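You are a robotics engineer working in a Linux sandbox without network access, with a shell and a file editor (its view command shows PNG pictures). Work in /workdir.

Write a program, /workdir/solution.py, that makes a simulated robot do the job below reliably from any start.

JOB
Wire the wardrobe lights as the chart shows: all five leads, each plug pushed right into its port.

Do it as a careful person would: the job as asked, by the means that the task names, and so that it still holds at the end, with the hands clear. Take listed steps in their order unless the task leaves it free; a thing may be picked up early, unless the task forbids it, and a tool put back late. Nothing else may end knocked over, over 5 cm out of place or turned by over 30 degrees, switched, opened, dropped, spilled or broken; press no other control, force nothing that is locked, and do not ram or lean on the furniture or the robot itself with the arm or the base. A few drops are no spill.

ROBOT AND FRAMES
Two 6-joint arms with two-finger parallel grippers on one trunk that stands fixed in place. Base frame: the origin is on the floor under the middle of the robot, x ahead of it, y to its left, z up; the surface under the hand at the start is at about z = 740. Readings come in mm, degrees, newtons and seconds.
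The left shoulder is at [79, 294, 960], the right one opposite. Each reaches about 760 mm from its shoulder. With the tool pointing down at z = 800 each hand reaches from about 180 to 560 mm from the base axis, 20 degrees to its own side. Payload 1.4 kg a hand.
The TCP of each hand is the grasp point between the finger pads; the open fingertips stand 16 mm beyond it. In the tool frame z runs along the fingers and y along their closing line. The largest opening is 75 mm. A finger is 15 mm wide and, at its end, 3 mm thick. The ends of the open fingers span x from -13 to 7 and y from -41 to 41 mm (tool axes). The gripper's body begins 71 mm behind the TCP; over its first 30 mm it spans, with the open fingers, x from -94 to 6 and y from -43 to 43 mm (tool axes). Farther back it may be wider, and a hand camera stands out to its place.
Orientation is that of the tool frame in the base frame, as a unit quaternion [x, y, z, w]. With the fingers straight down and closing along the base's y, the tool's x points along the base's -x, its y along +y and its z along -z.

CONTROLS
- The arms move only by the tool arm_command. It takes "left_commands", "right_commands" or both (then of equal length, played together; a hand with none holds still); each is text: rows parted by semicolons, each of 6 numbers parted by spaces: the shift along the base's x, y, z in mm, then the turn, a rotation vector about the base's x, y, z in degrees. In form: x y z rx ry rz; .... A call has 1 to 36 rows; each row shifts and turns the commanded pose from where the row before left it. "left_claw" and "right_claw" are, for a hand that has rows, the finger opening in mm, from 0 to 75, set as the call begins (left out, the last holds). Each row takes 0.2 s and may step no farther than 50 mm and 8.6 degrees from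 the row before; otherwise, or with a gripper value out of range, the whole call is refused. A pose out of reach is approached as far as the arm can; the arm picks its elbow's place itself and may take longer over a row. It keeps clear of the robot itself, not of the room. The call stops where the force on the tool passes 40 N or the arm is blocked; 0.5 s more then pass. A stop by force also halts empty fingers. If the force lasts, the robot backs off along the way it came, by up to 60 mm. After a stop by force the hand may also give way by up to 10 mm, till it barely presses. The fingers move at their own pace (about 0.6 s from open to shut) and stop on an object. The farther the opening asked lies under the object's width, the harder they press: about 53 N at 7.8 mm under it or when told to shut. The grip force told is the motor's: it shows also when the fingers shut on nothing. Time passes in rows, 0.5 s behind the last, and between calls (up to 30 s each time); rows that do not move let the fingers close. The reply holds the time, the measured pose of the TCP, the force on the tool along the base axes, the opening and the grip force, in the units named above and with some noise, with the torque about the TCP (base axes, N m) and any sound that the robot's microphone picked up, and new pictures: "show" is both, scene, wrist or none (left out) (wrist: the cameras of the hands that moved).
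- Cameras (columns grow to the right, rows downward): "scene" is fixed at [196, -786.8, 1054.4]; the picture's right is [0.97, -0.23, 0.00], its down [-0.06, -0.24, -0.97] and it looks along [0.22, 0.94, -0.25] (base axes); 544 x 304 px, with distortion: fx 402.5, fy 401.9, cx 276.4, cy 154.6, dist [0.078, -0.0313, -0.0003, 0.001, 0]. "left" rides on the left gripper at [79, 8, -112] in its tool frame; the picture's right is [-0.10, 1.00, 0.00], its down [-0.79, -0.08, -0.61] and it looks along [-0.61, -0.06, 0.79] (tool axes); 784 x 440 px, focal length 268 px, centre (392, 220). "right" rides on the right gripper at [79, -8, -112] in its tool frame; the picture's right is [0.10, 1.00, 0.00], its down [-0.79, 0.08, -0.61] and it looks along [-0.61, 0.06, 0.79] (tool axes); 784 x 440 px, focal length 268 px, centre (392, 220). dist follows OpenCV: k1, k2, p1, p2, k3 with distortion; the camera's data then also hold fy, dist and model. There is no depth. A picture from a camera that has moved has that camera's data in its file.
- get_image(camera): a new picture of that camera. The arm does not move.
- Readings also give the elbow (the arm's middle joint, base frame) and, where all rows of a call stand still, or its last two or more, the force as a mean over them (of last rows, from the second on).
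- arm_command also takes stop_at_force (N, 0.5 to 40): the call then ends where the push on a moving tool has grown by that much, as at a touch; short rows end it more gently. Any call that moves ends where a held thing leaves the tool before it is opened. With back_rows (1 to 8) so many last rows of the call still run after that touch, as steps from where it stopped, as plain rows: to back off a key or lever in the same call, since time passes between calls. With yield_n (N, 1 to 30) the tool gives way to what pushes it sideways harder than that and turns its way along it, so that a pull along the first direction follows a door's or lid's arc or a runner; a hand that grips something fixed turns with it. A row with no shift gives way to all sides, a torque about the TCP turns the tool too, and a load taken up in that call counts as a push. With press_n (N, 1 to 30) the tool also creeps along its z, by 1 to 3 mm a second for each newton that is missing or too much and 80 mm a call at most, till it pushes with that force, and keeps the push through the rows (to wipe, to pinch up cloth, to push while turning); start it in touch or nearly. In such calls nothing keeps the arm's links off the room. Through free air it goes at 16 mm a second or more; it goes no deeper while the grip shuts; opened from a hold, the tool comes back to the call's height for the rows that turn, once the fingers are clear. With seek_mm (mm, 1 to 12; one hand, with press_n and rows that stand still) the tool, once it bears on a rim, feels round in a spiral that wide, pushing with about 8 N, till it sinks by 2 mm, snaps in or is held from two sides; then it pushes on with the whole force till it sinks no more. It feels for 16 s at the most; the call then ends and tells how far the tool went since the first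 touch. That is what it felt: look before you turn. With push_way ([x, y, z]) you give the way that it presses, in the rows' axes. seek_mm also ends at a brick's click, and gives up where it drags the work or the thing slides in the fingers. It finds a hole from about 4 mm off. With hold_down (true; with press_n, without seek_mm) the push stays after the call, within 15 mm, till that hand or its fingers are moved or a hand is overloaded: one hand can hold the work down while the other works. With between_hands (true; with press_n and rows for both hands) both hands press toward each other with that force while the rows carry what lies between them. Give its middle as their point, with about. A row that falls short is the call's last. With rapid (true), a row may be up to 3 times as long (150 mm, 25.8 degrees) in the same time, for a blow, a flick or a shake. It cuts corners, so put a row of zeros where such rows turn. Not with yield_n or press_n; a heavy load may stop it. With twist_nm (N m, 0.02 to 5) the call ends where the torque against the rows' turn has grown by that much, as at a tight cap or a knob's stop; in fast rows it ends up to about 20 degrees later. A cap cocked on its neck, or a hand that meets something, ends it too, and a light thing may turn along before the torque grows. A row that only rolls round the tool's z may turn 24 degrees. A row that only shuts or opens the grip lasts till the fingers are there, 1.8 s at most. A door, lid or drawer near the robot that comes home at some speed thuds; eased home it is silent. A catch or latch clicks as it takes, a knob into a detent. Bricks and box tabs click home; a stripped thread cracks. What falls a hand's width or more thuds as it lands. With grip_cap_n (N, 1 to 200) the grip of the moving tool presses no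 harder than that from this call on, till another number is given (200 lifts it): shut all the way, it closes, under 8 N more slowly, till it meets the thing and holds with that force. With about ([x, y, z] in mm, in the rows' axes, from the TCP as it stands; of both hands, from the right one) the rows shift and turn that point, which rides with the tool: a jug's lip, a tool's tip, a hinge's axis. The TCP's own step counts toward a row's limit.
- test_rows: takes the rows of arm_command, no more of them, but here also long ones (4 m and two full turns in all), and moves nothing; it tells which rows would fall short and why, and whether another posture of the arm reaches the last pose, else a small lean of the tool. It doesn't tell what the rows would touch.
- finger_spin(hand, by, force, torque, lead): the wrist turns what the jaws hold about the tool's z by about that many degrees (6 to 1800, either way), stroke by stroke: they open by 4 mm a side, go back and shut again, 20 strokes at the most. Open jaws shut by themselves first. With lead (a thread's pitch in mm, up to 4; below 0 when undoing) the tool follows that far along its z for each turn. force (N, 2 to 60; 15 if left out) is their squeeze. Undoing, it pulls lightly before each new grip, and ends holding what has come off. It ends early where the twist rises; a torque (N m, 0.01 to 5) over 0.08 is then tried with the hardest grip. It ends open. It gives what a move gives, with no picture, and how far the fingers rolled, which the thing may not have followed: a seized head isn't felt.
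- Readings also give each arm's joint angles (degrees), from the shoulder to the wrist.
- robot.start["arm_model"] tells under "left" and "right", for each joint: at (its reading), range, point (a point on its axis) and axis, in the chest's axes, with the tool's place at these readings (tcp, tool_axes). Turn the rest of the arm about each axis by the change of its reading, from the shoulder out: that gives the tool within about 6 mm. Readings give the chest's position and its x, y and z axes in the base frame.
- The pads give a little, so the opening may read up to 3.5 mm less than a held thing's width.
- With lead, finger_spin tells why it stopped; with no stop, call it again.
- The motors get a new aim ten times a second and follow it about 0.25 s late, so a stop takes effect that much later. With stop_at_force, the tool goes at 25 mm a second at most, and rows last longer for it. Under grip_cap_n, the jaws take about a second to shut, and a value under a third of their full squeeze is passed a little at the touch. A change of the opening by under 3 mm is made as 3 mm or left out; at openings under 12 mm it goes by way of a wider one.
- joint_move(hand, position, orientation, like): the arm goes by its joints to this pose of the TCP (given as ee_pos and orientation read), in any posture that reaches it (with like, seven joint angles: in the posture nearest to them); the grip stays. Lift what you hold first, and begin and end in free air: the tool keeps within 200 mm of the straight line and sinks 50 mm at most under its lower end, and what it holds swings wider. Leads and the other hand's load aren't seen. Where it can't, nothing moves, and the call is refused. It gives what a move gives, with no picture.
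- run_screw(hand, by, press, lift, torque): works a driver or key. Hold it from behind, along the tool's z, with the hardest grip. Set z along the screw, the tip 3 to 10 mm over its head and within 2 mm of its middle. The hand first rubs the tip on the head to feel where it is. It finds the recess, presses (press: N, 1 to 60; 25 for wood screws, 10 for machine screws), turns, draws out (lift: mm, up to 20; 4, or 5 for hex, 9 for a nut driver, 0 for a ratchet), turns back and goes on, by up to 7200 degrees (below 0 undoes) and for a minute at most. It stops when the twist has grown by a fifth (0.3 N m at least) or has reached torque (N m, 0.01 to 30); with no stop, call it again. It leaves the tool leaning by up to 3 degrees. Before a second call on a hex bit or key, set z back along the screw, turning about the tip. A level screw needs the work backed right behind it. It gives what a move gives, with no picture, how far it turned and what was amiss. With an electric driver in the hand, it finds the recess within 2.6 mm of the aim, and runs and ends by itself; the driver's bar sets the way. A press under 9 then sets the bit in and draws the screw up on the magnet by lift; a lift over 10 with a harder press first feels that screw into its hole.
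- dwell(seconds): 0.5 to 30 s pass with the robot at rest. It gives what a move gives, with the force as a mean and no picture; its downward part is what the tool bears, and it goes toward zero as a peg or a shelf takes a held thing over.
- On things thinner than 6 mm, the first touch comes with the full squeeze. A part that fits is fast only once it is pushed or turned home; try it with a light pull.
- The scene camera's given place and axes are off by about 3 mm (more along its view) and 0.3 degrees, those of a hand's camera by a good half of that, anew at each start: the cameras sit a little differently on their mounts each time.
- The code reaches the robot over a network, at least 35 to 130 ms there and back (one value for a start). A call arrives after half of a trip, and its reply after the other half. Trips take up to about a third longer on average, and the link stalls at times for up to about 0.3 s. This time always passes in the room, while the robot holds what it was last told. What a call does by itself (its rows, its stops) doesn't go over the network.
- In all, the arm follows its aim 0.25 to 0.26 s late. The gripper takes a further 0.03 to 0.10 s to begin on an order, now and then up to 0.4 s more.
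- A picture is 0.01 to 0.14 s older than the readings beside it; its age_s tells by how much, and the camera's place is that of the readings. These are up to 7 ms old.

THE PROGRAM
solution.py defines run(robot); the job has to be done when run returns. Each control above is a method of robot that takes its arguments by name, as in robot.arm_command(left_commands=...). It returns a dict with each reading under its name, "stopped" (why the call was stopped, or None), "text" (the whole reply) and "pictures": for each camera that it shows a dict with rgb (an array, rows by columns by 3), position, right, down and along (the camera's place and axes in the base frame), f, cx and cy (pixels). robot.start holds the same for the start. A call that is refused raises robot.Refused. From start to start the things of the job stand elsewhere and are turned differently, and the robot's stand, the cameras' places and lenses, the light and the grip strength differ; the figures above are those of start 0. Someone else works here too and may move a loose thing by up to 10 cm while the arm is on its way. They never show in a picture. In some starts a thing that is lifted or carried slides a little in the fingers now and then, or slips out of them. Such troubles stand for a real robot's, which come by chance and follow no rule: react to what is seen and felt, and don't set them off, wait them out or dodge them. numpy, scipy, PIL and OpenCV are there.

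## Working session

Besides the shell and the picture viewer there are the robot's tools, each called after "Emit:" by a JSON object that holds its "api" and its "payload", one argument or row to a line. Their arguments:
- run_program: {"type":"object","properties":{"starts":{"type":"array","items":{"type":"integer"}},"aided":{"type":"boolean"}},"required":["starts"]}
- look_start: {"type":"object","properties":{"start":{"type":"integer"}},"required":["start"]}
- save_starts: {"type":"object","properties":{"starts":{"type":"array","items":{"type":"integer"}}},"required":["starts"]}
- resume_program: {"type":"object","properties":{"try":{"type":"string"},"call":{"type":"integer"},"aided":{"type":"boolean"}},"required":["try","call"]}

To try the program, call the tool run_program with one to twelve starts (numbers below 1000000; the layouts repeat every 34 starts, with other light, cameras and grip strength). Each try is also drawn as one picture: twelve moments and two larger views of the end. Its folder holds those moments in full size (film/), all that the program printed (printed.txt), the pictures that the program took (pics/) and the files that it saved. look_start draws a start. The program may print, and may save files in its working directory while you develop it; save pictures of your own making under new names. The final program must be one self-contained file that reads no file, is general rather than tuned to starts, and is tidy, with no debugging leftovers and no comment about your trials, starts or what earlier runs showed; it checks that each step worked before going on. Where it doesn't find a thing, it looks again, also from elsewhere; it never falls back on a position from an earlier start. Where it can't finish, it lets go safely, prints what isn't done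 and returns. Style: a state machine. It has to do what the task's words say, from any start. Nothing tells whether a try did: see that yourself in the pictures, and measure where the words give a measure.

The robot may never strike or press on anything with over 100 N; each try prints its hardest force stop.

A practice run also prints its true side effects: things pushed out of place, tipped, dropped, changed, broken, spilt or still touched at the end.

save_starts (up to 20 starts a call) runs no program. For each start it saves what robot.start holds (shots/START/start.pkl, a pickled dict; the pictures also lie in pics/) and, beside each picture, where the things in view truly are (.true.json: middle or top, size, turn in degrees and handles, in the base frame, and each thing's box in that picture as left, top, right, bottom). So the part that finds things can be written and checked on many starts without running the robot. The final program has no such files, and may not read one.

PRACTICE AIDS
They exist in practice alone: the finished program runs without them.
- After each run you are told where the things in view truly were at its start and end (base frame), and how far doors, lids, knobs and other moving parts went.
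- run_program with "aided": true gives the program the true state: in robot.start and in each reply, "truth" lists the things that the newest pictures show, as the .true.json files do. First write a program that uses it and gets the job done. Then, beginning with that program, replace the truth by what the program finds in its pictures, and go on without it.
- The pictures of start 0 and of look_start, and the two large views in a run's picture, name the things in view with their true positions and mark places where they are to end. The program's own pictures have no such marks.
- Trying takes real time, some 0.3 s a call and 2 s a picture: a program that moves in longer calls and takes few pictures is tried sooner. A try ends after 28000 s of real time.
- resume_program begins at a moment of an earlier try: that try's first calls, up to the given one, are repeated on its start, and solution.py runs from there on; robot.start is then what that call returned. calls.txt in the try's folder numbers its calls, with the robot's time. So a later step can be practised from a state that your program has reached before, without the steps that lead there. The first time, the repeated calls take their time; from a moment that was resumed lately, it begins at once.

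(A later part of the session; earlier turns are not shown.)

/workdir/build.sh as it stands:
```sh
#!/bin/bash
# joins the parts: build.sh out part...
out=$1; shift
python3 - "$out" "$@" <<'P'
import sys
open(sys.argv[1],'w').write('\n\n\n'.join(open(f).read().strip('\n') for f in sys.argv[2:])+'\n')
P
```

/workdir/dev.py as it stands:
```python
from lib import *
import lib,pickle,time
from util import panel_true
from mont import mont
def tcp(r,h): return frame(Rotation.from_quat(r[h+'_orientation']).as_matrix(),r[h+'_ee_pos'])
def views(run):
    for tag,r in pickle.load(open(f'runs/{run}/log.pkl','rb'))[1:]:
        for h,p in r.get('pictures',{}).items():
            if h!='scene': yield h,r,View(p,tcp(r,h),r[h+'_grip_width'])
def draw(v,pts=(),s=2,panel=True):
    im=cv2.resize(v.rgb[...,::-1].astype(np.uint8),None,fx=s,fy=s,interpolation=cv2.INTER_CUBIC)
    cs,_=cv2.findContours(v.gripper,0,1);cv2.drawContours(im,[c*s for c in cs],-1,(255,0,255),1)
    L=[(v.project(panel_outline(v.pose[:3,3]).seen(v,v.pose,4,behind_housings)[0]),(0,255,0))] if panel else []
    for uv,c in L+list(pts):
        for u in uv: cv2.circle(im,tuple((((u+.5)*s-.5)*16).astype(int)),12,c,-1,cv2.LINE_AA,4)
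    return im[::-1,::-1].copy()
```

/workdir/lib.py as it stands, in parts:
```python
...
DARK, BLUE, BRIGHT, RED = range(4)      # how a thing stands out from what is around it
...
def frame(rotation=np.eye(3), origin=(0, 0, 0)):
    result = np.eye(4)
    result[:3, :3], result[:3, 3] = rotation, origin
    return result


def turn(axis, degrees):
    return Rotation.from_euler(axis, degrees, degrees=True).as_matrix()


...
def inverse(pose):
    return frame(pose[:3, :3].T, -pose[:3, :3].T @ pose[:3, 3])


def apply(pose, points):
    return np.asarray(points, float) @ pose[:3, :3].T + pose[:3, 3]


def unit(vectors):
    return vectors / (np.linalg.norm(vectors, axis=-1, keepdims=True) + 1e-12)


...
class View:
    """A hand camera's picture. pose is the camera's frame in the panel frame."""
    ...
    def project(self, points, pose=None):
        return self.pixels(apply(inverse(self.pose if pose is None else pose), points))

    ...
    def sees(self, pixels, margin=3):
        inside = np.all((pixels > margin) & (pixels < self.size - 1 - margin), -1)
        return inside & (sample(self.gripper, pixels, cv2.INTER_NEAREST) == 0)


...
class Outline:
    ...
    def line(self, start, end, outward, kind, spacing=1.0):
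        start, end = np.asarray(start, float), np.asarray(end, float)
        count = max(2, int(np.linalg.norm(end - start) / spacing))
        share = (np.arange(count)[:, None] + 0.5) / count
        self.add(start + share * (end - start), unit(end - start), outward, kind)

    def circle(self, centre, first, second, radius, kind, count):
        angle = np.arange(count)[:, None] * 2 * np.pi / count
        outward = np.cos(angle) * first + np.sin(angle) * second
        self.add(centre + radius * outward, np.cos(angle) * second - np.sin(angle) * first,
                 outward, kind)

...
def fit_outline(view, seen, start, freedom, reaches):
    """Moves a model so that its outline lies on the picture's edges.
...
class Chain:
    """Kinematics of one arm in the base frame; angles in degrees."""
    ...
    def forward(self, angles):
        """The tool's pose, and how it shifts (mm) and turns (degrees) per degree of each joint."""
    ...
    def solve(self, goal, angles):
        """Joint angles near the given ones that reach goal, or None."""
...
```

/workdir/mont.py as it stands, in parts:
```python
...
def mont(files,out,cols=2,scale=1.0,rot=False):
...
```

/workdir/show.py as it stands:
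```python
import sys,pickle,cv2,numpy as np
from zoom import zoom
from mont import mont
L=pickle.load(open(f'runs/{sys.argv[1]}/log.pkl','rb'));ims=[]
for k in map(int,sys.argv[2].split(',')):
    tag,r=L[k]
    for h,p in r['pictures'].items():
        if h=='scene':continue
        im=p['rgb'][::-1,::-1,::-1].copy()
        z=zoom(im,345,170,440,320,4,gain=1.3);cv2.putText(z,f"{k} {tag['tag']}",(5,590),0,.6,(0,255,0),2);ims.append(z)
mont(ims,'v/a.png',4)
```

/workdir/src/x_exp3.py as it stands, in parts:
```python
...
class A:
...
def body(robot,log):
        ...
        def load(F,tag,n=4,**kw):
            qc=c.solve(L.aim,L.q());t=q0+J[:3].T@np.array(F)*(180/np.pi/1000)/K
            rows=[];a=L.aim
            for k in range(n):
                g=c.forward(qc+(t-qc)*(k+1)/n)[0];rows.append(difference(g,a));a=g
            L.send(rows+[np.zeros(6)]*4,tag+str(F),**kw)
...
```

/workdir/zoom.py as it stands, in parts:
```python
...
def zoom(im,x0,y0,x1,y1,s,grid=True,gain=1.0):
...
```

```bash
cd /workdir && python3 -c "
import pickle
L=pickle.load(open('runs/008_start0/log.pkl','rb'))
for k in (36,37,38,39,50): print(k,L[k][1]['text'],'\n')
print(L[0][1]['arm_model']['left'])
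"; sed -n 1,20p runs/008_start0/out.txt
```

```text
36 t: 79.0
left_ee_pos: [358.9, 343.5, 768.0]
left_orientation: [-0.003, 0.974, -0.003, 0.227]
left_force: [-5.3, -0.4, 25.9]
left_mean force: [-4.75, 0.35, 26.32]
left_torque: [0.08, 0.01, 0.06]
left_grip_width: 0.0
left_gripper_force: 40.8
left_joint angles: [-9.5, 16.8, 0.0, 143.2, -5.7, 85.6, -8.2]
left_elbow: [155.0, 316.0, 1213.1]
right_ee_pos: [280.2, -303.9, 965.1]
right_orientation: [0.004, 0.977, -0.004, 0.212]
right_force: [0.4, 0.0, -0.6]
right_mean force: [0.68, 0.38, 0.47]
right_torque: [-0.02, 0.02, -0.01]
right_grip_width: 75.1
right_gripper_force: 0.0
right_joint angles: [-0.7, -25.0, 0.0, 128.2, 52.4, 90.3, -0.3]
right_elbow: [-31.9, -299.1, 1199.1]
left joints allow a turn about the tool's z of: [110.0, -130.0]
chest position: [-0.6, -0.4, 960.0]
chest axes: [[1.0, 0.0, 0.0005], [0.0, 1.0, 0.0003], [-0.0005, -0.0003, 1.0]] 

37 t: 80.4
left_ee_pos: [356.2, 343.2, 766.9]
left_orientation: [-0.003, 0.974, -0.002, 0.226]
left_force: [-2.4, 0.3, 25.2]
left_torque: [0.05, -0.03, -0.02]
left_grip_width: 0.0
left_gripper_force: 40.8
left_joint angles: [-9.5, 16.7, 0.0, 143.8, -6.2, 85.6, -8.1]
left_elbow: [154.0, 315.9, 1212.9]
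left hand out of reach, approached as far as the arm can: row 4 (row 4: the arm would meet the robot's body; short by 3.0 mm and 1.0 degrees)
right_ee_pos: [280.2, -303.9, 965.1]
right_orientation: [0.004, 0.977, -0.004, 0.212]
right_force: [-0.1, 0.1, 0.5]
right_torque: [0.01, 0.04, -0.04]
right_grip_width: 75.1
right_gripper_force: 0.1
right_joint angles: [-0.7, -25.0, 0.0, 128.2, 52.4, 90.3, -0.3]
right_elbow: [-31.9, -299.1, 1199.1]
left joints allow a turn about the tool's z of: [110.0, -130.0]
chest position: [-0.5, -0.3, 960.0]
chest axes: [[1.0, 0.0, 0.0004], [0.0, 1.0, 0.0003], [-0.0004, -0.0003, 1.0]] 

38 t: 81.2
left_ee_pos: [356.1, 343.3, 766.9]
left_orientation: [-0.003, 0.974, -0.002, 0.226]
left_force: [-2.0, 0.5, 24.6]
left_torque: [0.06, -0.06, -0.04]
left_grip_width: 0.0
left_gripper_force: 40.7
left_joint angles: [-9.5, 16.7, 0.0, 143.8, -6.2, 85.6, -8.1]
left_elbow: [154.0, 315.9, 1212.9]
left hand out of reach, approached as far as the arm can: row 1 (row 1: the arm would meet the robot's body; short by 6.0 mm and 1.0 degrees)
right_ee_pos: [280.2, -303.9, 965.1]
right_orientation: [0.004, 0.977, -0.004, 0.212]
right_force: [0.2, 0.7, -0.1]
right_torque: [0.01, 0.02, -0.03]
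right_grip_width: 75.1
right_gripper_force: 0.0
right_joint angles: [-0.7, -25.0, 0.0, 128.2, 52.4, 90.3, -0.3]
right_elbow: [-31.9, -299.1, 1199.1]
left joints allow a turn about the tool's z of: [110.0, -130.0]
chest position: [-0.5, -0.3, 960.0]
chest axes: [[1.0, 0.0, 0.0004], [0.0, 1.0, 0.0003], [-0.0004, -0.0003, 1.0]] 

39 t: 83.5
left_ee_pos: [357.4, 343.3, 765.7]
left_orientation: [-0.003, 0.974, -0.003, 0.225]
left_force: [-7.5, 0.1, 26.8]
left_mean force: [-7.07, 0.07, 26.48]
left_torque: [0.05, -0.02, 0.01]
left_grip_width: 0.0
left_gripper_force: 40.9
left_joint angles: [-9.5, 17.1, 0.0, 143.5, -6.3, 85.6, -8.2]
left_elbow: [156.1, 316.2, 1212.2]
right_ee_pos: [280.1, -303.9, 965.1]
right_orientation: [0.004, 0.977, -0.004, 0.212]
right_force: [0.8, 0.8, -0.1]
right_mean force: [0.72, 0.12, 0.1]
right_torque: [0.01, 0.02, 0.0]
right_grip_width: 75.1
right_gripper_force: 0.0
right_joint angles: [-0.7, -25.0, 0.0, 128.2, 52.4, 90.3, -0.3]
right_elbow: [-31.9, -299.1, 1199.1]
left joints allow a turn about the tool's z of: [110.0, -130.0]
chest position: [-0.6, -0.4, 960.0]
chest axes: [[1.0, 0.0, 0.0005], [0.0, 1.0, 0.0003], [-0.0005, -0.0003, 1.0]] 

50 t: 107.0
left_ee_pos: [366.0, 343.8, 769.7]
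left_orientation: [-0.002, 0.972, -0.004, 0.235]
left_force: [0.0, 0.4, 0.5]
left_torque: [0.01, -0.01, 0.02]
left_grip_width: 0.0
left_gripper_force: 0.0
left_joint angles: [-9.5, 17.1, 0.0, 142.5, -6.4, 85.4, -8.1]
left_elbow: [155.9, 316.0, 1212.0]
right_ee_pos: [280.1, -303.9, 965.0]
right_orientation: [0.004, 0.977, -0.004, 0.212]
right_force: [0.0, 0.1, -0.4]
right_torque: [0.0, 0.02, 0.03]
right_grip_width: 75.1
right_gripper_force: 0.0
right_joint angles: [-0.7, -25.0, 0.0, 128.2, 52.4, 90.3, -0.3]
right_elbow: [-31.9, -299.1, 1199.1]
left joints allow a turn about the tool's z of: [110.0, -130.0]
chest position: [-0.2, -0.1, 960.0]
chest axes: [[1.0, 0.0, 0.0], [0.0, 1.0, 0.0], [0.0, 0.0, 1.0]]
stops so far: 1, the hardest at 40 N
stopped in row 4 (left hand): the force on the tool passed its limit at 40 N (the readings are from after the stop); the commanded pose is now the measured one 

{'at': [16.41, 13.64, 0.0, 93.28, 72.86, 89.51, 16.37], 'range': [[-148.0, 173.0], [-88.0, 118.0], [0.0, 0.0], [2.0, 175.0], [-88.0, 88.0], [2.0, 178.0], [-118.0, 118.0]], 'point': [[60.0, 300.0, -40.9], [79.2, 294.3, 0.0], [79.2, 294.3, 0.0], [138.9, 276.7, 256.6], [380.5, 205.6, 242.6], [418.7, 194.3, 168.8], [380.8, 205.2, 133.3]], 'axis': [[0.0, 0.0, -1.0], [0.2826, 0.9592, 0.0], [0.0, 0.0, 0.0], [0.2826, 0.9592, 0.0], [0.2826, 0.9592, 0.0], [0.9592, -0.2826, 0.0038], [-0.0012, 0.0093, 1.0]], 'slides': [False, False, False, False, False, False, False], 'tcp': [337.0, 204.0, 2.3], 'tool_axes': [[-1.0, 0.0008, -0.0012], [0.0008, 1.0, -0.0093], [0.0012, -0.0093, -1.0]]}
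1  t 3.0 G [ -61.2 -328.5  200.7] [-0.5  0.4 -0.1] e [-0.91 -0.13  0.32 -0.6  -0.88 -0.75] F [1.41, 0.75, 1.07] w 75.1 0  
2 above t 5.6 G [11.3 58.5 66.8] [-1.7 -0.9  0.8] e [ 0.17  0.71  0.78 -1.03  0.49  0.05] F [0.32, 0.76, 1.0] w 0.0 0.67  
3 above t 7.2 G [11.1 58.2 27.2] [-0.8 -0.   0.4] e [ 0.16  1.04  0.46 -1.12  0.47 -0.45] F [0.22, -0.2, 0.69] w 0.0 0  
4 down t 9.0 G [13.1 57.3  6.7] [-0.7  0.3  0.1] e [ 0.32  0.65  0.64 -0.73  0.5  -0.03] F [-0.47, -0.11, 4.19] w 0.0 0.61  
5 load(0, 0, -8) t 11.3 G [12.5 57.6  6.2] [-0.7  0.4 -0. ] e [ 0.02  1.76  1.27  1.22 -0.3   0.13] F [-0.88, 0.4, 8.43] w 0.0 0  
6 load(0, 0, -16) t 13.5 G [13.  57.3  6.5] [-0.7  0.4 -0. ] e [ 0.04  2.97  2.83  2.53 -0.65  0.15] F [-2.26, 0.54, 17.02] w 0.0 0.59  
7 load(0, 0, -22) t 15.8 G [12.4 57.6  5.9] [-0.7  0.4 -0. ] e [ 0.01  3.77  3.83  3.99 -0.95  0.18] F [-2.05, 0.98, 22.94] w 0.0 0  
8 load(4, 0, -22) t 18.3 G [13.4 58.1  6.4] [-0.6  0.1  0.1] e [-0.51  4.03  2.81  1.37 -0.05  0.12] F [-4.39, 0.43, 21.66] w 0.0 0  
9 load(8, 0, -22) t 20.5 G [12.9 57.2  6.3] [-0.8  0.3 -0. ] e [-1.02  4.    1.77 -0.84  1.11  0.08] F [-6.92, 1.17, 19.92] w 0.0 0.59  
10 load(4, 0, -22) t 22.8 G [12.2 57.4  6.1] [-0.8  0.4 -0. ] e [-0.42  4.01  2.73  1.54  0.04  0.08] F [-4.68, 0.57, 21.22] w 0.0 0  
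11 load(0, 0, -22) t 25.0 G [10.9 56.8  5.9] [-0.9  0.5 -0.3] e [ 0.02  3.85  3.63  4.27 -0.92  0.2 ] F [-2.38, 1.37, 22.93] w 0.0 0  
12 load(-4, 0, -22) t 27.2 G [ 6.5 57.4  4.2] [-0.5  1.  -0.7] e [ 0.26  3.7   4.13  6.88 -1.96  0.36] F [-0.79, 1.04, 24.46] w 0.0 0  
13 load(-8, 0, -22) t 28.4 G [12.8 57.4  6.4] [-0.7 -0.3 -0.1] e [ 0.61  3.18  4.93 10.13 -3.24  0.51] F [-0.6, 0.4, 23.8] w 0.0 0.6  
14 load(-4, 0, -22) t 30.7 G [17.3 56.8  8. ] [-1.  -0.9  0.2] e [ 0.37  3.54  4.34  7.52 -2.27  0.44] F [-2.28, 1.09, 23.69] w 0.0 0  
15 load(0, 0, -22) t 32.9 G [18.9 57.1  8.5] [-0.9 -1.   0.4] e [-0.05  3.88  3.56  4.49 -1.31  0.39] F [-4.33, 1.11, 22.6] w 0.0 0  
16 load(0, 4, -22) t 35.1 G [18.9 58.4  8.1] [-0.7 -0.9  0.5] e [-0.7   3.52  4.44  6.56 -0.01 -0.16] F [-4.25, -2.19, 24.37] w 0.0 0  
17 load(0, 8, -22) t 37.3 G [13.1 57.4  6.7] [-1.2  0.4 -0.1] e [-1.05  3.34  4.64  8.88  2.05 -0.64] F [-4.88, -4.15, 24.63] w 0.0 0.58  
18 load(0, 4, -22) t 39.6 G [15.7 54.3  8.3] [-1.7 -0.1 -0.1] e [-0.44  3.63  4.26  6.78  0.7  -0.21] F [-4.31, -0.36, 24.0] w 0.0 0  
19 load(0, 0, -22) t 41.8 G [15.4 53.1  8.5] [-1.7  0.1 -0.2] e [ 0.21  3.78  3.86  4.03 -0.6   0.3 ] F [-4.18, 1.58, 23.65] w 0.0 0  
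20 load(0, -4, -22) t 44.0 G [14.5 50.4  8.6] [-1.7  0.1 -0.5] e [ 0.63  3.84  3.22  1.84 -2.09  0.71] F [-4.72, 4.13, 23.27] w 0.0 0  
```

```bash
cd /workdir && ./build.sh lib.py src/10_geom.py src/20_vision.py src/30_chain.py && cat > t5.py <<'E'
from dev import *
np.set_printoptions(suppress=True,linewidth=200,precision=2)
L=pickle.load(open('runs/008_start0/log.pkl','rb'))
c=Chain(L[0][1],'left')
for k in list(range(4,26))+list(range(29,50)):
    tag,r=L[k]
    q=np.array(r['left_joint angles'])[c.moving]
    q=c.solve(tcp(r,'left'),q);qc=c.solve(tag['aim'],q)
    J=c.forward(q)[1].copy();J[:3]*=180/np.pi/1000
    W=np.r_[r.get('left_mean force',r['left_force']),r['left_torque']]
    print(k,tag['tag'].ljust(18),'e',qc-q,'tau',-J.T@W,'K',-J.T@W/(qc-q))
E
python3 t5.py
```

```text
4 down               e [ 0.32  0.66  0.63 -0.73  0.5  -0.03] tau [-0.13  1.38  0.79  0.1   0.04 -0.02] K [-0.42  2.09  1.26 -0.14  0.08  0.63]
5 load(0, 0, -8)     e [ 0.02  1.96  1.19  1.1  -0.3   0.12] tau [-0.04  2.73  1.44  0.13 -0.1  -0.01] K [-2.26  1.39  1.21  0.12  0.32 -0.07]
6 load(0, 0, -16)    e [ 0.04  3.74  2.53  2.05 -0.65  0.1 ] tau [-0.3   5.55  2.9   0.3  -0.1  -0.02] K [-7.15  1.48  1.15  0.15  0.15 -0.23]
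7 load(0, 0, -22)    e [ 0.02  5.24  3.28  3.04 -0.95  0.08] tau [-0.15  7.54  4.1   0.51 -0.28  0.04] K [-8.43  1.44  1.25  0.17  0.29  0.44]
8 load(4, 0, -22)    e [-0.56  4.87  2.38  0.95 -0.04  0.06] tau [-0.8   6.79  3.19  0.08  0.04 -0.  ] K [ 1.43  1.4   1.34  0.08 -1.09 -0.03]
9 load(8, 0, -22)    e [-1.08  4.43  1.42 -0.95  1.13  0.05] tau [-1.11  5.79  1.84 -0.52  0.23  0.  ] K [1.03 1.31 1.29 0.55 0.2  0.02]
10 load(4, 0, -22)    e [-0.46  4.87  2.29  1.11  0.07  0.03] tau [-0.82  6.63  3.01  0.04  0.03 -0.  ] K [ 1.76  1.36  1.31  0.04  0.51 -0.07]
11 load(0, 0, -22)    e [ 0.02  5.36  3.08  3.29 -0.93  0.1 ] tau [-0.11  7.41  3.88  0.38 -0.31  0.06] K [-5.96  1.38  1.26  0.12  0.33  0.6 ]
12 load(-4, 0, -22)   e [ 0.31  5.8   3.56  5.3  -2.01  0.16] tau [ 0.12  8.2   4.8   0.81 -0.46  0.05] K [0.4  1.41 1.35 0.15 0.23 0.31]
13 load(-8, 0, -22)   e [ 0.77  6.29  4.31  7.53 -3.35  0.15] tau [-0.    8.04  4.86  0.89 -0.38  0.01] K [-0.    1.28  1.13  0.12  0.11  0.04]
14 load(-4, 0, -22)   e [ 0.44  5.87  3.71  5.74 -2.34  0.21] tau [-0.14  7.79  4.22  0.56 -0.34  0.01] K [-0.32  1.33  1.14  0.1   0.15  0.05]
15 load(0, 0, -22)    e [-0.06  5.37  3.03  3.49 -1.33  0.23] tau [-0.59  7.12  3.31  0.12 -0.1   0.03] K [9.75 1.32 1.09 0.04 0.08 0.11]
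16 load(0, 4, -22)    e [-0.8   5.64  3.85  4.99  0.1  -0.29] tau [-1.53  8.09  4.54  0.66  0.26 -0.12] K [1.91 1.43 1.18 0.13 2.52 0.4 ]
17 load(0, 8, -22)    e [-1.26  6.09  4.06  6.7   2.27 -0.57] tau [-2.23  8.26  4.85  0.83  0.65 -0.23] K [1.77 1.36 1.19 0.12 0.29 0.4 ]
18 load(0, 4, -22)    e [-0.51  5.75  3.67  5.24  0.78 -0.21] tau [-1.01  7.75  3.98  0.39  0.15 -0.07] K [1.98 1.35 1.09 0.07 0.19 0.32]
19 load(0, 0, -22)    e [ 0.23  5.27  3.31  3.08 -0.64  0.25] tau [-0.43  7.38  3.39  0.04 -0.09  0.05] K [-1.89  1.4   1.03  0.01  0.14  0.18]
20 load(0, -4, -22)   e [ 0.68  4.84  2.74  1.27 -2.17  0.59] tau [ 0.22  6.93  2.51 -0.41 -0.4   0.12] K [ 0.33  1.43  0.92 -0.33  0.18  0.21]
21 load(0, -8, -22)   e [ 1.32  4.39  2.23 -0.66 -3.8   1.24] tau [ 0.91  6.4   2.16 -0.58 -0.73  0.21] K [0.68 1.46 0.97 0.88 0.19 0.17]
22 load(0, -4, -22)   e [ 0.5   4.68  3.08  0.83 -2.52  0.9 ] tau [ 0.17  6.85  2.68 -0.33 -0.42  0.14] K [ 0.34  1.46  0.87 -0.39  0.17  0.16]
23 load(0, 0, -22)    e [-0.05  5.01  3.81  2.5  -1.28  0.39] tau [-0.61  7.63  3.82  0.25 -0.07  0.04] K [12.07  1.52  1.    0.1   0.05  0.1 ]
24 load(0, 0, -12)    e [-0.1   2.71  2.04  1.5  -0.94  0.29] tau [-0.38  4.42  1.74 -0.19 -0.03  0.04] K [ 3.71  1.63  0.85 -0.13  0.03  0.12]
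25 load(0, 0, 0)      e [-0.02 -0.32  0.4   1.51 -0.29  0.25] tau [-0.17  0.17 -0.43 -0.39  0.05  0.07] K [ 7.82 -0.52 -1.06 -0.26 -0.17  0.29]
29 down               e [-0.73  0.11  0.8   1.46  0.75 -1.41] tau [-0.13  0.5   0.36  0.09  0.07 -0.01] K [0.18 4.52 0.44 0.06 0.09 0.01]
30 load(0, 0, -8)     e [-0.34  1.52  1.16  1.66 -0.07 -1.01] tau [ 0.42  2.28  0.5  -0.21 -0.24  0.05] K [-1.21  1.5   0.43 -0.13  3.42 -0.05]
31 load(0, 0, -16)    e [-0.4   3.07  2.31  3.18 -0.03 -1.27] tau [ 0.49  4.59  1.94  0.2  -0.18  0.08] K [-1.23  1.49  0.84  0.06  5.14 -0.06]
32 load(0, 0, -22)    e [-0.35  4.37  2.75  4.88  0.11 -1.24] tau [ 0.42  6.34  3.14  0.55 -0.1   0.02] K [-1.2   1.45  1.14  0.11 -0.92 -0.02]
33 load(4, 0, -22)    e [-0.25  3.85  1.54  2.31 -0.15 -1.17] tau [ 0.54  5.25  1.43 -0.25 -0.17  0.04] K [-2.15  1.36  0.93 -0.11  1.14 -0.03]
34 load(8, 0, -22)    e [-0.12  3.1   0.86 -0.94 -0.48 -1.17] tau [ 0.88  4.54  0.15 -0.97 -0.36  0.08] K [-7.22  1.47  0.17  1.04  0.75 -0.07]
35 load(4, 0, -22)    e [-0.27  3.68  1.97  1.7  -0.24 -1.28] tau [ 0.53  5.62  2.14  0.02 -0.21  0.03] K [-1.98  1.53  1.09  0.01  0.88 -0.02]
36 load(0, 0, -22)    e [-0.27  4.29  2.94  4.65  0.22 -1.3 ] tau [ 0.37  6.54  3.37  0.65 -0.12 -0.01] K [-1.38  1.53  1.14  0.14 -0.54  0.01]
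37 load(-4, 0, -22)   e [-0.45  4.96  3.58  7.68  0.36 -1.31] tau [0.17 6.63 4.14 1.14 0.   0.05] K [-0.38  1.34  1.16  0.15  0.01 -0.04]
38 load(-8, 0, -22)   e [-0.56  5.51  4.81 10.33  0.67 -1.28] tau [ 0.19  6.58  4.24  1.23 -0.02  0.08] K [-0.35  1.19  0.88  0.12 -0.03 -0.06]
39 load(-4, 0, -22)   e [-0.41  4.44  3.95  7.7   0.47 -1.29] tau [ 0.34  6.11  2.29  0.11 -0.08  0.01] K [-0.82  1.38  0.58  0.01 -0.16 -0.01]
40 load(0, 0, -22)    e [-0.24  3.92  3.04  4.69  0.2  -1.25] tau [ 0.36  5.9   1.07 -0.64 -0.1   0.03] K [-1.49  1.51  0.35 -0.14 -0.53 -0.02]
41 load(0, 4, -22)    e [-0.91  3.75  2.88  4.16  1.75 -1.73] tau [ 0.01  6.16  1.22 -0.62  0.16 -0.09] K [-0.01  1.64  0.42 -0.15  0.09  0.05]
42 load(0, 8, -22)    e [-1.57  3.74  2.71  3.72  3.58 -2.26] tau [-0.51  6.02  0.96 -0.77  0.42 -0.15] K [ 0.33  1.61  0.35 -0.21  0.12  0.07]
43 load(0, 4, -22)    e [-0.95  3.88  2.94  4.09  1.86 -1.8 ] tau [ 0.09  6.22  1.39 -0.57  0.12 -0.06] K [-0.09  1.6   0.47 -0.14  0.06  0.03]
44 load(0, 0, -22)    e [-0.13  3.79  3.23  4.46  0.42 -1.31] tau [ 0.63  6.44  1.74 -0.38 -0.19  0.04] K [-4.74  1.7   0.54 -0.09 -0.46 -0.03]
45 load(0, -4, -22)   e [ 0.56  3.78  3.49  4.86 -1.44 -0.97] tau [ 1.43  6.46  1.8  -0.34 -0.61  0.14] K [ 2.56  1.71  0.52 -0.07  0.42 -0.14]
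46 load(0, -8, -22)   e [ 1.12  4.07  3.76  5.25 -3.71 -0.45] tau [ 2.16  6.75  2.22 -0.17 -1.07  0.31] K [ 1.94  1.66  0.59 -0.03  0.29 -0.68]
47 load(0, -4, -22)   e [ 0.3   3.94  3.53  4.74 -1.94 -0.89] tau [ 1.15  6.34  1.65 -0.4  -0.54  0.12] K [ 3.87  1.61  0.47 -0.08  0.28 -0.13]
48 load(0, 0, -22)    e [-0.53  3.98  3.22  4.51 -0.24 -1.33] tau [ 0.5   6.19  1.53 -0.46 -0.22  0.05] K [-0.95  1.55  0.48 -0.1   0.94 -0.03]
49 load(0, 0, -12)    e [-0.49  2.15  1.85  2.66 -0.33 -1.32] tau [ 0.45  4.62 -0.14 -1.14 -0.16  0.01] K [-0.92  2.15 -0.08 -0.43  0.5  -0.  ]
```

```bash
cd /workdir && cat runs/006_start0/out.txt | cut -c1-110 | head -60; cat zoom.py mont.py
```

```text
1  t 3.0 G [ -61.2 -328.5  200.7] [-0.5  0.4 -0.1] e [-0.91 -0.13  0.32 -0.6  -0.88 -0.75] F [1.41, 0.75, 1.07
2 above t 5.4 G [ 27.  120.9  66.4] [-1.9 -1.   0.4] e [ 0.29  0.74  0.52 -0.76  0.88  0.42] F [0.49, 0.75, 1.
3 near t 7.0 G [ 27.6 120.8  28.7] [-0.9  0.1  0.2] e [ 0.27  1.03  0.32 -0.85  0.69 -0.16] F [0.36, -0.01, 0.
4  fine t 8.3 G [ 24.2 123.7  11.4] [0.3 0.4 0. ] e [ 0.32  0.78  0.24 -0.79  0.58 -0.25] F [0.56, 0.27, 1.2] 
5  fine t 9.6 G [ 24.1 121.8  13.4] [0.1 0.6 0.1] e [ 0.23 -0.99 -0.26 -0.34 -0.23  0.07] F [-0.17, 0.84, -1.3
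6  fine t 10.8 G [ 28.1 121.9  16.9] [-0.2 -0.3  0.2] e [-0.06 -0.6   0.74 -0.66  0.33 -0.34] F [2.12, -1.28, 
7  fine t 12.0 G [ 25.4 122.   13.7] [ 0.  -0.1 -0.2] e [ 0.13  0.44  0.47 -0.39  0.29 -0.23] F [-0.04, 0.29, 
8  fine t 13.2 G [ 25.7 122.8  13.7] [0.  0.2 0.3] e [-0.12  0.39 -0.5   0.23  0.23  0.08] F [-1.81, 1.3, 0.19
9 down t 14.8 G [ 26.2 122.    5.7] [0.  0.4 0.3] e [-0.05  0.63  0.13 -1.04  0.27 -0.21] F [-2.24, 0.86, 3.22
10 shut t 16.5 G [ 29.2 120.1   6.8] [-0.3 -0.4  0.1] e [-0.05  0.72 -0.02 -0.1   0.19 -0.22] F [-0.55, 0.06, 
11 lift t 17.9 G [ 17.3 124.8  38.7] [ 0.2  0.8 -0. ] e [ 0.32 -0.85 -0.47  0.55  0.3   0.27] F [0.25, 0.38, -
12 carry t 19.7 G [38.9 41.8 44.1] [-0.4 -0.3 -0.1] e [ 0.19  0.58 -0.76  0.54  0.46  0.36] F [-1.84, 2.47, 0.
13 front t 21.2 G [56.2 41.4 19.9] [ 0.3  0.2 -0.1] e [-0.2   0.61 -0.55 -0.41 -0.16 -0.  ] F [-2.45, 1.4, 0.6
14  fine t 22.4 G [58.5 39.8 17.7] [ 0.2  0.1 -0.2] e [-0.37  0.55 -0.6  -0.48 -0.48  0.05] F [-2.56, 1.45, 0.
15  fine t 23.6 G [61.  39.1 19.3] [-0.6 -0.   0.1] e [-0.17 -0.73 -0.54 -0.32 -0.07  0.24] F [-0.93, 0.12, -0
16  fine t 24.9 G [57.9 40.2 17.9] [ 0.1  0.4 -0.3] e [ 0.15  0.35  0.54  0.01  0.57 -0.12] F [0.36, -0.05, 0.
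17  fine t 26.1 G [58.7 41.8 17.3] [0.1 0.3 0. ] e [-0.02  0.39  0.28 -0.42  0.74  0.43] F [-0.69, 0.51, 0.45]
18  fine t 27.3 G [60.2 39.1 18.5] [-0.1 -0.2  0.1] e [ 0.11  0.36 -0.45 -0.32  0.64  0.24] F [-2.2, 2.08, 0.6
19 look t 28.3 G [60.  39.  18.8] [-0.1 -0.1  0.1] e [ 0.12  0.36 -0.42 -0.35  0.64  0.25] F [-1.51, 1.49, 0.2
20  fine t 29.6 G [60.1 42.  17.1] [ 0.4 -0.   0.1] e [-0.09  0.23  0.42 -0.32  0.34 -0.14] F [0.18, 0.06, 0.4
21  fine t 30.8 G [58.4 40.  18.3] [ 0.1  0.3 -0.1] e [ 0.15 -0.85 -0.44  0.03 -0.22  0.36] F [0.41, -0.14, -1
22  fine t 32.0 G [59.9 41.4 18.4] [0.1 0.1 0.1] e [-0.05 -0.82  0.53 -0.58  0.31  0.41] F [1.0, -0.79, -0.53]
23  fine t 33.2 G [60.3 38.5 18.6] [-0.3 -0.2  0.1] e [ 0.15 -0.82  0.56 -0.34 -0.26  0.19] F [1.5, -1.09, -0.
24  fine t 34.4 G [59.1 41.5 17.8] [ 0.3  0.1 -0.1] e [-0.16 -0.8   0.41  0.32  0.22 -0.13] F [1.39, -1.19, -0
25 look t 35.4 G [58.7 40.5 17.3] [ 0.3  0.2 -0.1] e [-0.16 -0.8   0.41  0.32  0.22 -0.13] F [1.21, -1.4, -0.5
26 push t 36.9 G [58.5 41.4 17.7] [ 0.5  0.4 -0.6] e [-0.35 -0.15 -0.63  0.46  0.25 -0.01] F [-1.8, 0.82, -0.2
27 push t 38.4 G [63.9 41.4 21.1] [ 0.5  0.1 -0.6] e [-0.36  0.38 -0.7   0.19  0.12  0.03] F [-2.53, 0.9, -0.0
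28 push t 39.9 G [63.6 40.8 19.3] [ 0.4  1.3 -1. ] e [-0.49  0.25 -0.65 -0.67  0.86  0.01] F [-3.67, 1.37, 0.6
29 push t 41.4 G [64.3 41.2 19.7] [ 0.7  1.8 -1.2] e [-0.76  0.56 -1.01 -1.18  0.87 -0.1 ] F [-4.56, 1.18, 0.2
30 push t 42.9 G [64.7 41.3 19.8] [ 0.8  2.5 -1.4] e [-0.93  0.71 -1.05 -2.08  1.2  -0.18] F [-5.3, 0.96, 1.04
31 push t 44.4 G [65.1 41.2 20.1] [ 1.   3.1 -1.8] e [-1.15  0.93 -1.27 -2.75  1.46 -0.15] F [-6.97, 1.48, 2.5
32 push t 45.9 G [65.4 41.2 20.5] [ 1.1  3.9 -2. ] e [-1.32  1.18 -1.53 -3.46  1.86 -0.21] F [-7.75, 1.08, 3.1
33 push t 47.4 G [65.6 41.4 20.8] [ 1.3  5.  -2.3] e [-1.44  1.2  -1.38 -4.58  2.32 -0.12] F [-8.04, 1.18, 3.5
34 rest t 48.7 G [65.6 41.5 20.8] [ 1.3  5.  -2.3] e [-1.44  1.19 -1.38 -4.57  2.31 -0.12] F [-8.19, 1.11, 3.7
35 open t 50.2 G [74.8 41.3 20.1] [ 1.3  3.6 -1.7] e [-1.09  0.52 -0.5  -3.75  1.55 -0.16] F [-6.22, 0.58, 2.5
36 up t 52.0 G [84.2 40.8 61. ] [ 0.3  0.8 -1.2] e [ 0.9  -1.28 -0.32  4.7  -0.67  0.58] F [-0.15, -0.32, -1.1
37 above t 54.3 G [ 49.3 164.4  61.3] [-0.1 -3.4  1.7] e [ 0.46 -2.02  1.47  3.75 -1.39 -0.53] F [2.12, -1.0, 
38 near t 55.8 G [ 50.9 164.4  28.2] [-0.5 -4.3  1.5] e [ 0.55 -1.02  1.4   3.83 -1.45 -0.38] F [0.22, -0.59, 
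39  fine t 57.1 G [ 23.7 167.5   6. ] [-0.1  0.9  0.3] e [ 1.14 -0.46  1.05  4.17 -0.92 -0.38] F [-0.45, 0.31,
40  fine t 58.4 G [ 31.  167.7  12.8] [ 0.6 -0.2  0.7] e [ 1.49 -1.72  0.32  4.24 -0.34  0.32] F [-0.21, 0.77,
41  fine t 59.6 G [ 32.4 164.2  18.1] [ 0.  -1.   0.1] e [ 1.56 -1.56  1.19  4.38 -0.7  -0.19] F [2.28, -0.54,
42  fine t 60.8 G [ 22.1 165.5   8. ] [ 0.8  1.1 -0.2] e [ 1.21 -0.6   1.33  3.91 -1.2   0.34] F [-0.58, 0.37,
43  fine t 62.0 G [ 38.7 165.2  12.1] [-1.3 -2.7  1.2] e [ 0.64 -1.8   0.92  3.87 -1.15 -0.12] F [1.94, -1.01,
44 down t 63.8 G [ 33.8 164.8   8.8] [-1.  -1.6  0.6] e [ 1.3  -0.89  0.92  4.85 -0.75 -0.16] F [-0.56, 0.04, 
45 shut t 65.4 G [ 34.4 166.    8.8] [-0.9 -1.6  0.9] e [ 1.25 -0.88  0.89  4.85 -0.77 -0.2 ] F [0.26, 0.06, 0
46 lift t 66.9 G [ 37.8 166.8  40.7] [-0.7 -2.8  1.3] e [ 1.12 -2.04  0.39  4.53 -0.41 -0.01] F [0.3, 0.63, -1
47 carry t 68.7 G [60.9 80.6 47.1] [-1.2 -3.9  1.2] e [ 1.25 -0.5   0.25  4.26 -0.98  0.52] F [-1.86, 1.71, -0
48 front t 70.2 G [71.6 83.6 18.4] [-0.  -1.3  1. ] e [ 0.59 -0.34 -0.41  1.9  -0.79 -0.1 ] F [-4.56, 1.46, 0.
49  fine t 71.4 G [71.2 81.7 20.9] [-0.1 -1.   0.3] e [ 1.08 -1.01 -0.38  2.9  -1.1   0.06] F [-2.32, 0.92, -1
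50  fine t 72.6 G [69.8 80.  20.5] [-0.2 -0.9  0.4] e [ 1.3  -1.21  0.64  3.84 -1.43  0.32] F [0.72, -0.33, -0
51  fine t 73.8 G [66.7 79.4 20.1] [-0.1 -0.3  0. ] e [ 1.37 -1.32  0.72  4.2  -1.45  0.37] F [0.75, -0.2, -0.
52  fine t 75.0 G [66.5 79.3 20.1] [-0.1 -0.3  0. ] e [ 1.39 -1.44  0.78  4.6  -1.47  0.4 ] F [2.06, -0.57, -1
53  fine t 76.2 G [62.9 80.4 19.1] [ 0.2  0.4 -0. ] e [ 1.31 -1.52  0.75  4.24 -1.5   0.33] F [0.64, 0.34, -0.
54 look t 77.2 G [63.  80.6 19. ] [0.3 0.5 0.1] e [ 1.31 -1.51  0.76  4.23 -1.5   0.33] F [0.7, 0.01, -0.77] w
55  fine t 78.5 G [71.9 82.2 19.7] [-0.7 -1.   0.6] e [ 0.66 -1.73  0.62  1.21 -1.27 -0.13] F [-0.68, -0.95, 0
56  fine t 79.8 G [71.9 80.9 20.3] [-0.7 -1.1  0.3] e [ 1.3  -1.91 -0.63  2.87  0.49  0.61] F [-1.11, 0.39, -2
57  fine t 81.0 G [71.5 79.5 22.8] [ 0.1 -1.2  0.3] e [ 1.41 -1.95 -0.18  3.53 -0.2   0.74] F [-0.94, 1.07, -2
58  fine t 82.2 G [70.8 78.2 24. ] [-0.1 -1.3  0.2] e [ 1.33 -1.81  0.93  4.13 -1.08  0.69] F [2.17, -0.93, -1
59  fine t 83.4 G [69.5 87.9 18.5] [ 0.4 -0.2  0.9] e [ 0.88  0.11  0.92  4.41 -1.36 -0.02] F [-0.53, -0.21, 0
60 look t 84.4 G [68.6 86.2 18.9] [ 0.3 -0.2  0.7] e [ 0.89  0.11  0.9   4.44 -1.35 -0.01] F [-0.08, -0.28, 0.
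import sys,cv2,numpy as np
def zoom(im,x0,y0,x1,y1,s,grid=True,gain=1.0):
    c=im[y0:y1,x0:x1]
    if gain!=1: c=(255*(c/255.)**(1/gain)).astype(np.uint8)
    z=cv2.resize(c,None,fx=s,fy=s,interpolation=cv2.INTER_CUBIC)
    if grid:
        for x in range((x0+19)//20*20,x1,20):
            cv2.line(z,(int((x-x0+.5)*s),0),(int((x-x0+.5)*s),8),(0,255,255)); cv2.putText(z,str(x),(int((x-x0+.5)*s)-10,20),0,0.35,(0,255,255))
        for y in range((y0+19)//20*20,y1,20):
            cv2.line(z,(0,int((y-y0+.5)*s)),(8,int((y-y0+.5)*s)),(0,255,255)); cv2.putText(z,str(y),(10,int((y-y0+.5)*s)+4),0,0.35,(0,255,255))
    return z
import sys,cv2,numpy as np
def mont(files,out,cols=2,scale=1.0,rot=False):
    ims=[]
    for f in files:
        im=cv2.imread(f) if isinstance(f,str) else f
        if rot: im=im[::-1,::-1]
        if scale!=1: im=cv2.resize(im,None,fx=scale,fy=scale,interpolation=cv2.INTER_CUBIC if scale>1 else cv2.INTER_AREA)
        ims.append(im)
    h=max(i.shape[0] for i in ims);w=max(i.shape[1] for i in ims)
    rows=(len(ims)+cols-1)//cols
    M=np.zeros((rows*h,cols*w,3),np.uint8)
    for k,i in enumerate(ims):
        M[k//cols*h:k//cols*h+i.shape[0],k%cols*w:k%cols*w+i.shape[1]]=i
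    cv2.imwrite(out,M)
if __name__=='__main__':
    mont(sys.argv[5:],sys.argv[1],int(sys.argv[2]),float(sys.argv[3]),sys.argv[4]=='1')
```

View /workdir/start0/pics/000_left.png

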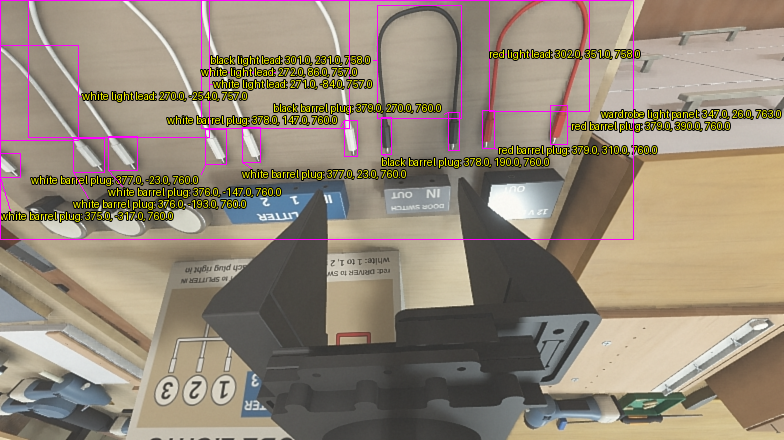

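```bash
cd /workdir && python3 - <<'E'
import pickle
L=pickle.load(open('runs/006_start0/log.pkl','rb'))
print([(k,t.get('tag')) for k,(t,r) in enumerate(L) if r.get('pictures')])
E
python3 show.py 006_start0 2,3,10,25,33,37,45,54
```

```text
[(0, None), (2, 'above'), (3, 'near'), (10, 'shut'), (12, 'carry'), (19, 'look'), (25, 'look'), (26, 'push'), (27, 'push'), (28, 'push'), (29, 'push'), (30, 'push'), (31, 'push'), (32, 'push'), (33, 'push'), (34, 'rest'), (35, 'open'), (36, 'up'), (37, 'above'), (38, 'near'), (45, 'shut'), (47, 'carry'), (54, 'look'), (60, 'look'), (61, 'seek'), (62, 'rest'), (63, 'open'), (64, 'up'), (65, 'above'), (66, 'near')]
```

View /workdir/v/a.png

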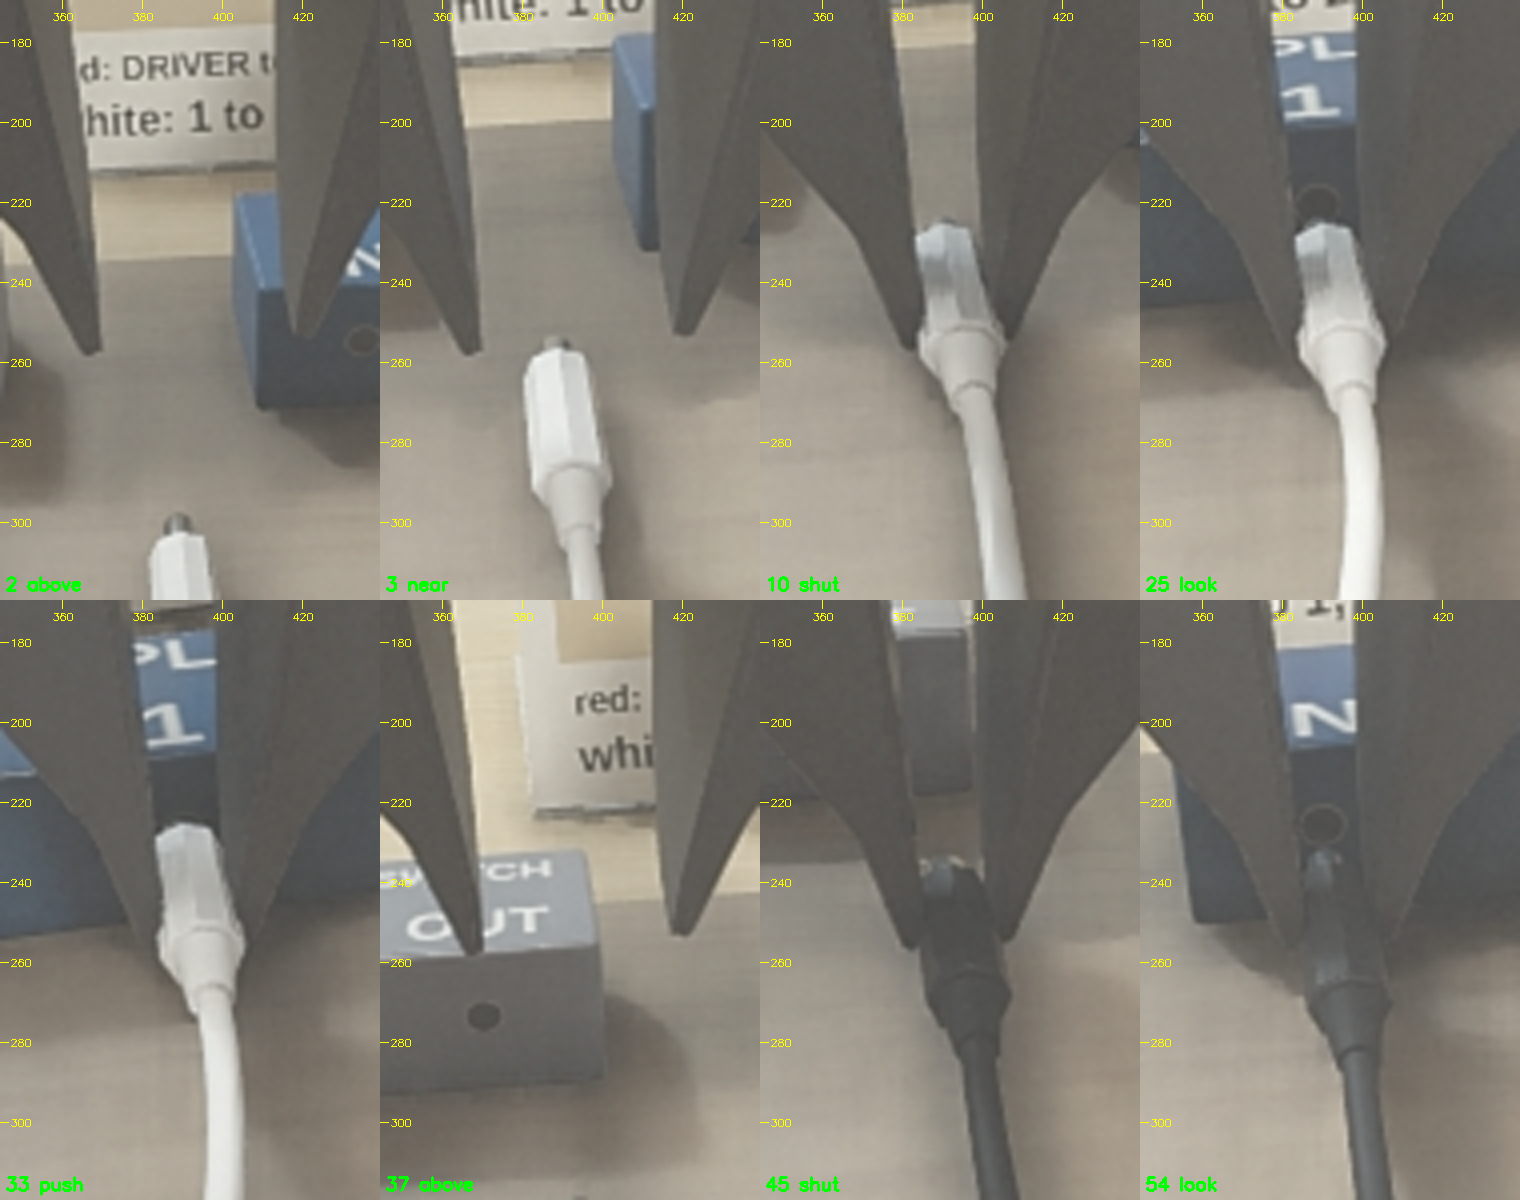

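```bash
cd /workdir && cat > src/25_plug.py <<'E'
# Plug frame: x along the plug to its tip, origin in the middle of its eight-sided body.
PLUG_RADIUS, PLUG_HALF, BARREL = 5.5, 13.0, 9.0
TIP = np.array([PLUG_HALF + BARREL, 0, 0])
TAIL = np.array([-23.0, 0, 0])
KIND = {"white": BRIGHT, "black": DARK, "red": RED}


def ring(x, radius, corners):
    angle = (np.arange(corners) + 0.5) * 2 * np.pi / corners
    return np.c_[np.full(corners, x), radius * np.cos(angle), radius * np.sin(angle)]


PLUG_PARTS = [np.r_[ring(-PLUG_HALF, 5.95, 8), ring(PLUG_HALF, 5.95, 8)],
              np.r_[ring(-PLUG_HALF, 4.3, 12), ring(TAIL[0], 3.0, 12)],
              np.r_[ring(PLUG_HALF, 3.0, 12), ring(TIP[0] - 1, 3.0, 12)],
              np.r_[ring(TAIL[0], 2.4, 12), ring(TAIL[0] - 6, 2.6, 12)]]


def plug_outline(view, camera, kind):
    """The outline of a plug's body and tail, but for where its barrel and cord cover it."""
    hulls, corners = [], []
    for part in PLUG_PARTS:
        pixels = view.project(part, camera).astype(np.float32)
        order = cv2.convexHull(pixels, returnPoints=False)[:, 0]
        hulls.append(pixels[order])
        corners.append(part[order])
    points, normals = [], []
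    for index in (0, 1):
        hull, solid = hulls[index], corners[index]
        lengths = np.linalg.norm(np.roll(hull, -1, 0) - hull, axis=1)
        places = np.arange(0, lengths.sum(), 1.0)
        side = np.searchsorted(np.cumsum(lengths), places, "right")
        share = ((np.cumsum(lengths)[side] - places) / lengths[side])[:, None]
        following = (side + 1) % len(hull)
        pixels = share * hull[side] + (1 - share) * hull[following]
        keep = view.sees(pixels)
        for other in hulls[:index] + hulls[index + 1:]:
            outward = unit(np.roll(other, -1, 0) - other)[:, ::-1] * (1, -1)
            keep &= np.max(np.sum((pixels[:, None] - other) * outward, 2), 1) > 0.5
        points.append((share * solid[side] + (1 - share) * solid[following])[keep])
        normals.append((unit(hull[following] - hull[side])[:, ::-1] * (1, -1))[keep])
    points = np.concatenate(points)
    return points, np.concatenate(normals), np.full(len(points), kind)


def fit_plug(view, colour, guess, freedom, reaches=(4, 3, 2, 1.5)):
    """Fits a plug, whose frame in the camera's is about guess, to the picture."""
    return fit_outline(view, lambda camera: plug_outline(view, camera, KIND[colour]), guess,
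                       freedom, reaches)[:2]


def lying(x, y, heading):
    return frame(turn("z", heading), (x, y, PLUG_RADIUS))


ON_PANEL = np.diag([3.0, 3.0, 0.1, 0, 0.003, 0.1])
IN_FINGERS = np.diag([3.0, 0.3, 3.0, 0, 0.1, 0.015])
E
./build.sh lib.py src/10_geom.py src/20_vision.py src/25_plug.py src/30_chain.py
cat > t6.py <<'E'
from dev import *
from zoom import zoom
np.set_printoptions(suppress=True,linewidth=200,precision=2)
L=pickle.load(open('runs/006_start0/log.pkl','rb'));ims=[]
def V(k):
    tag,r=L[k];v=View(r['pictures']['left'],tcp(r,'left'),r['left_grip_width']);v.pose=tag['pose'];return v
def pic(v,M,col,txt):
    im=v.rgb[...,::-1].astype(np.uint8);c=v.pixels(M[:3,3]).astype(int);x0,y0=max(0,c[0]-40),max(0,c[1]-50);s=5
    z=zoom(im,x0,y0,x0+80,y0+100,s,False,1.3)
    P,n,_=plug_outline(v,inverse(M),0)
    for u,nn in list(zip(v.pixels(apply(M,P)),n))[::2]:
        a=(u-(x0,y0)+.5)*s-.5
        cv2.line(z,tuple(a.round().astype(int)),tuple((a+3*nn).round().astype(int)),(0,255,0),1)
    cv2.circle(z,tuple(((v.pixels(apply(M,TIP))-(x0,y0)+.5)*s).astype(int)),3,(0,0,255),-1)
    z=z[::-1,::-1].copy();cv2.putText(z,txt,(5,20),0,.6,(0,255,255),2);ims.append(z)
def tool(v,M):
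    T=v.mount@M;return np.r_[T[:3,3],apply(T,TIP)],Rotation.from_matrix((turn('y',-25)@np.diag([-1.,1,-1]))@T[:3,:3]).as_rotvec(degrees=True)
for ks,hs,col,y in[((2,3,10),(12,19,25,26,33),'white',122),((37,38,45),(47,54,60),'black',165)]:
    for k in ks:
        v=V(k);t=time.time();M,sh=fit_plug(v,col,inverse(v.pose)@lying(31.5,y,0),ON_PANEL,(6,4,3,2,1.5));W=v.pose@M
        print(k,W[:3,3],np.degrees(np.arctan2(W[1,0],W[0,0])).round(1),round(sh,2),*tool(v,M),round(time.time()-t,3));pic(v,M,col,str(k))
    for k in hs:
        v=V(k);M2,sh=fit_plug(v,col,M,IN_FINGERS);print(k,'held',round(sh,2),*tool(v,M2),v.pixels(apply(M2,TIP)),apply(v.pose@M2,TIP),apply(v.pose@M,TIP))
        if k in(12,25,47,54):pic(v,M2,col,str(k))
mont(ims,'v/a.png',5)
E
python3 t6.py
```

```text
2 [ 33.23 122.31   5.5 ] -0.2 0.53 [23.03  3.38 68.36  3.26  3.15 78.  ] [ 1.86  0.99 -0.62] 0.008
3 [ 33.47 122.32   5.5 ] 0.1 0.52 [  6.39   1.85  34.47 -13.58   1.8   43.72] [ 0.88 -0.14 -0.12] 0.008
10 [ 33.88 120.66   5.5 ] 3.3 0.6 [ -1.69   0.6   14.16 -21.54   1.84  23.56] [0.28 0.35 3.24] 0.006
12 held 0.86 [ -2.49   0.87  14.25 -22.31   2.16  23.7 ] [0.27 0.51 3.36] [397.05 213.9 ] [66.3  43.91 42.96] [65.76 43.88 42.89]
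19 held 0.82 [ -2.37   0.61  14.57 -22.1    1.83  24.22] [0.26 1.08 3.16] [397.03 213.38] [87.44 40.81 17.  ] [86.91 40.78 17.3 ]
25 held 0.82 [ -2.36   0.74  14.38 -22.09   1.98  24.04] [0.16 1.09 3.21] [397.02 213.35] [86.08 42.41 15.61] [85.56 42.38 15.93]
26 held 0.82 [ -2.42   0.88  14.45 -22.2    2.16  23.99] [0.28 0.77 3.35] [397.03 213.6 ] [85.92 43.24 15.98] [85.42 43.22 16.11]
33 held 0.82 [ -2.31   0.91  14.57 -22.14   2.14  24.01] [0.21 0.48 3.2 ] [397.05 213.67] [92.77 42.51 16.85] [92.16 42.51 17.04]
37 [ 32.82 165.46   5.5 ] 0.3 0.69 [43.06  1.71 52.27 23.72  1.19 62.74] [ 0.11  3.44 -1.37] 0.01
38 [ 33.23 165.73   5.49] 0.3 0.66 [28.45  1.98 22.16  9.27  1.53 32.94] [ 0.51  4.33 -1.19] 0.007
45 [ 33.49 165.04   5.5 ] -0.1 0.72 [  4.3   -0.88  13.58 -15.37  -1.26  23.44] [ 0.93  1.62 -1.03] 0.006
47 held 0.0 [  4.66  -0.51  13.91 -15.06  -0.91  23.64] [ 0.94  1.25 -1.05] [391.27 205.02] [81.96 80.03 44.26] [82.15 80.03 44.42]
54 held 0.56 [  5.17  -0.5   14.13 -14.55  -0.85  23.88] [ 1.05  1.29 -0.92] [391.21 204.33] [83.45 79.83 14.1 ] [83.97 79.82 14.54]
60 held 0.56 [  5.11  -1.02  13.82 -14.68  -1.34  23.44] [ 1.04  0.92 -0.85] [391.23 204.85] [88.99 85.12 14.7 ] [89.71 85.11 14.65]
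```

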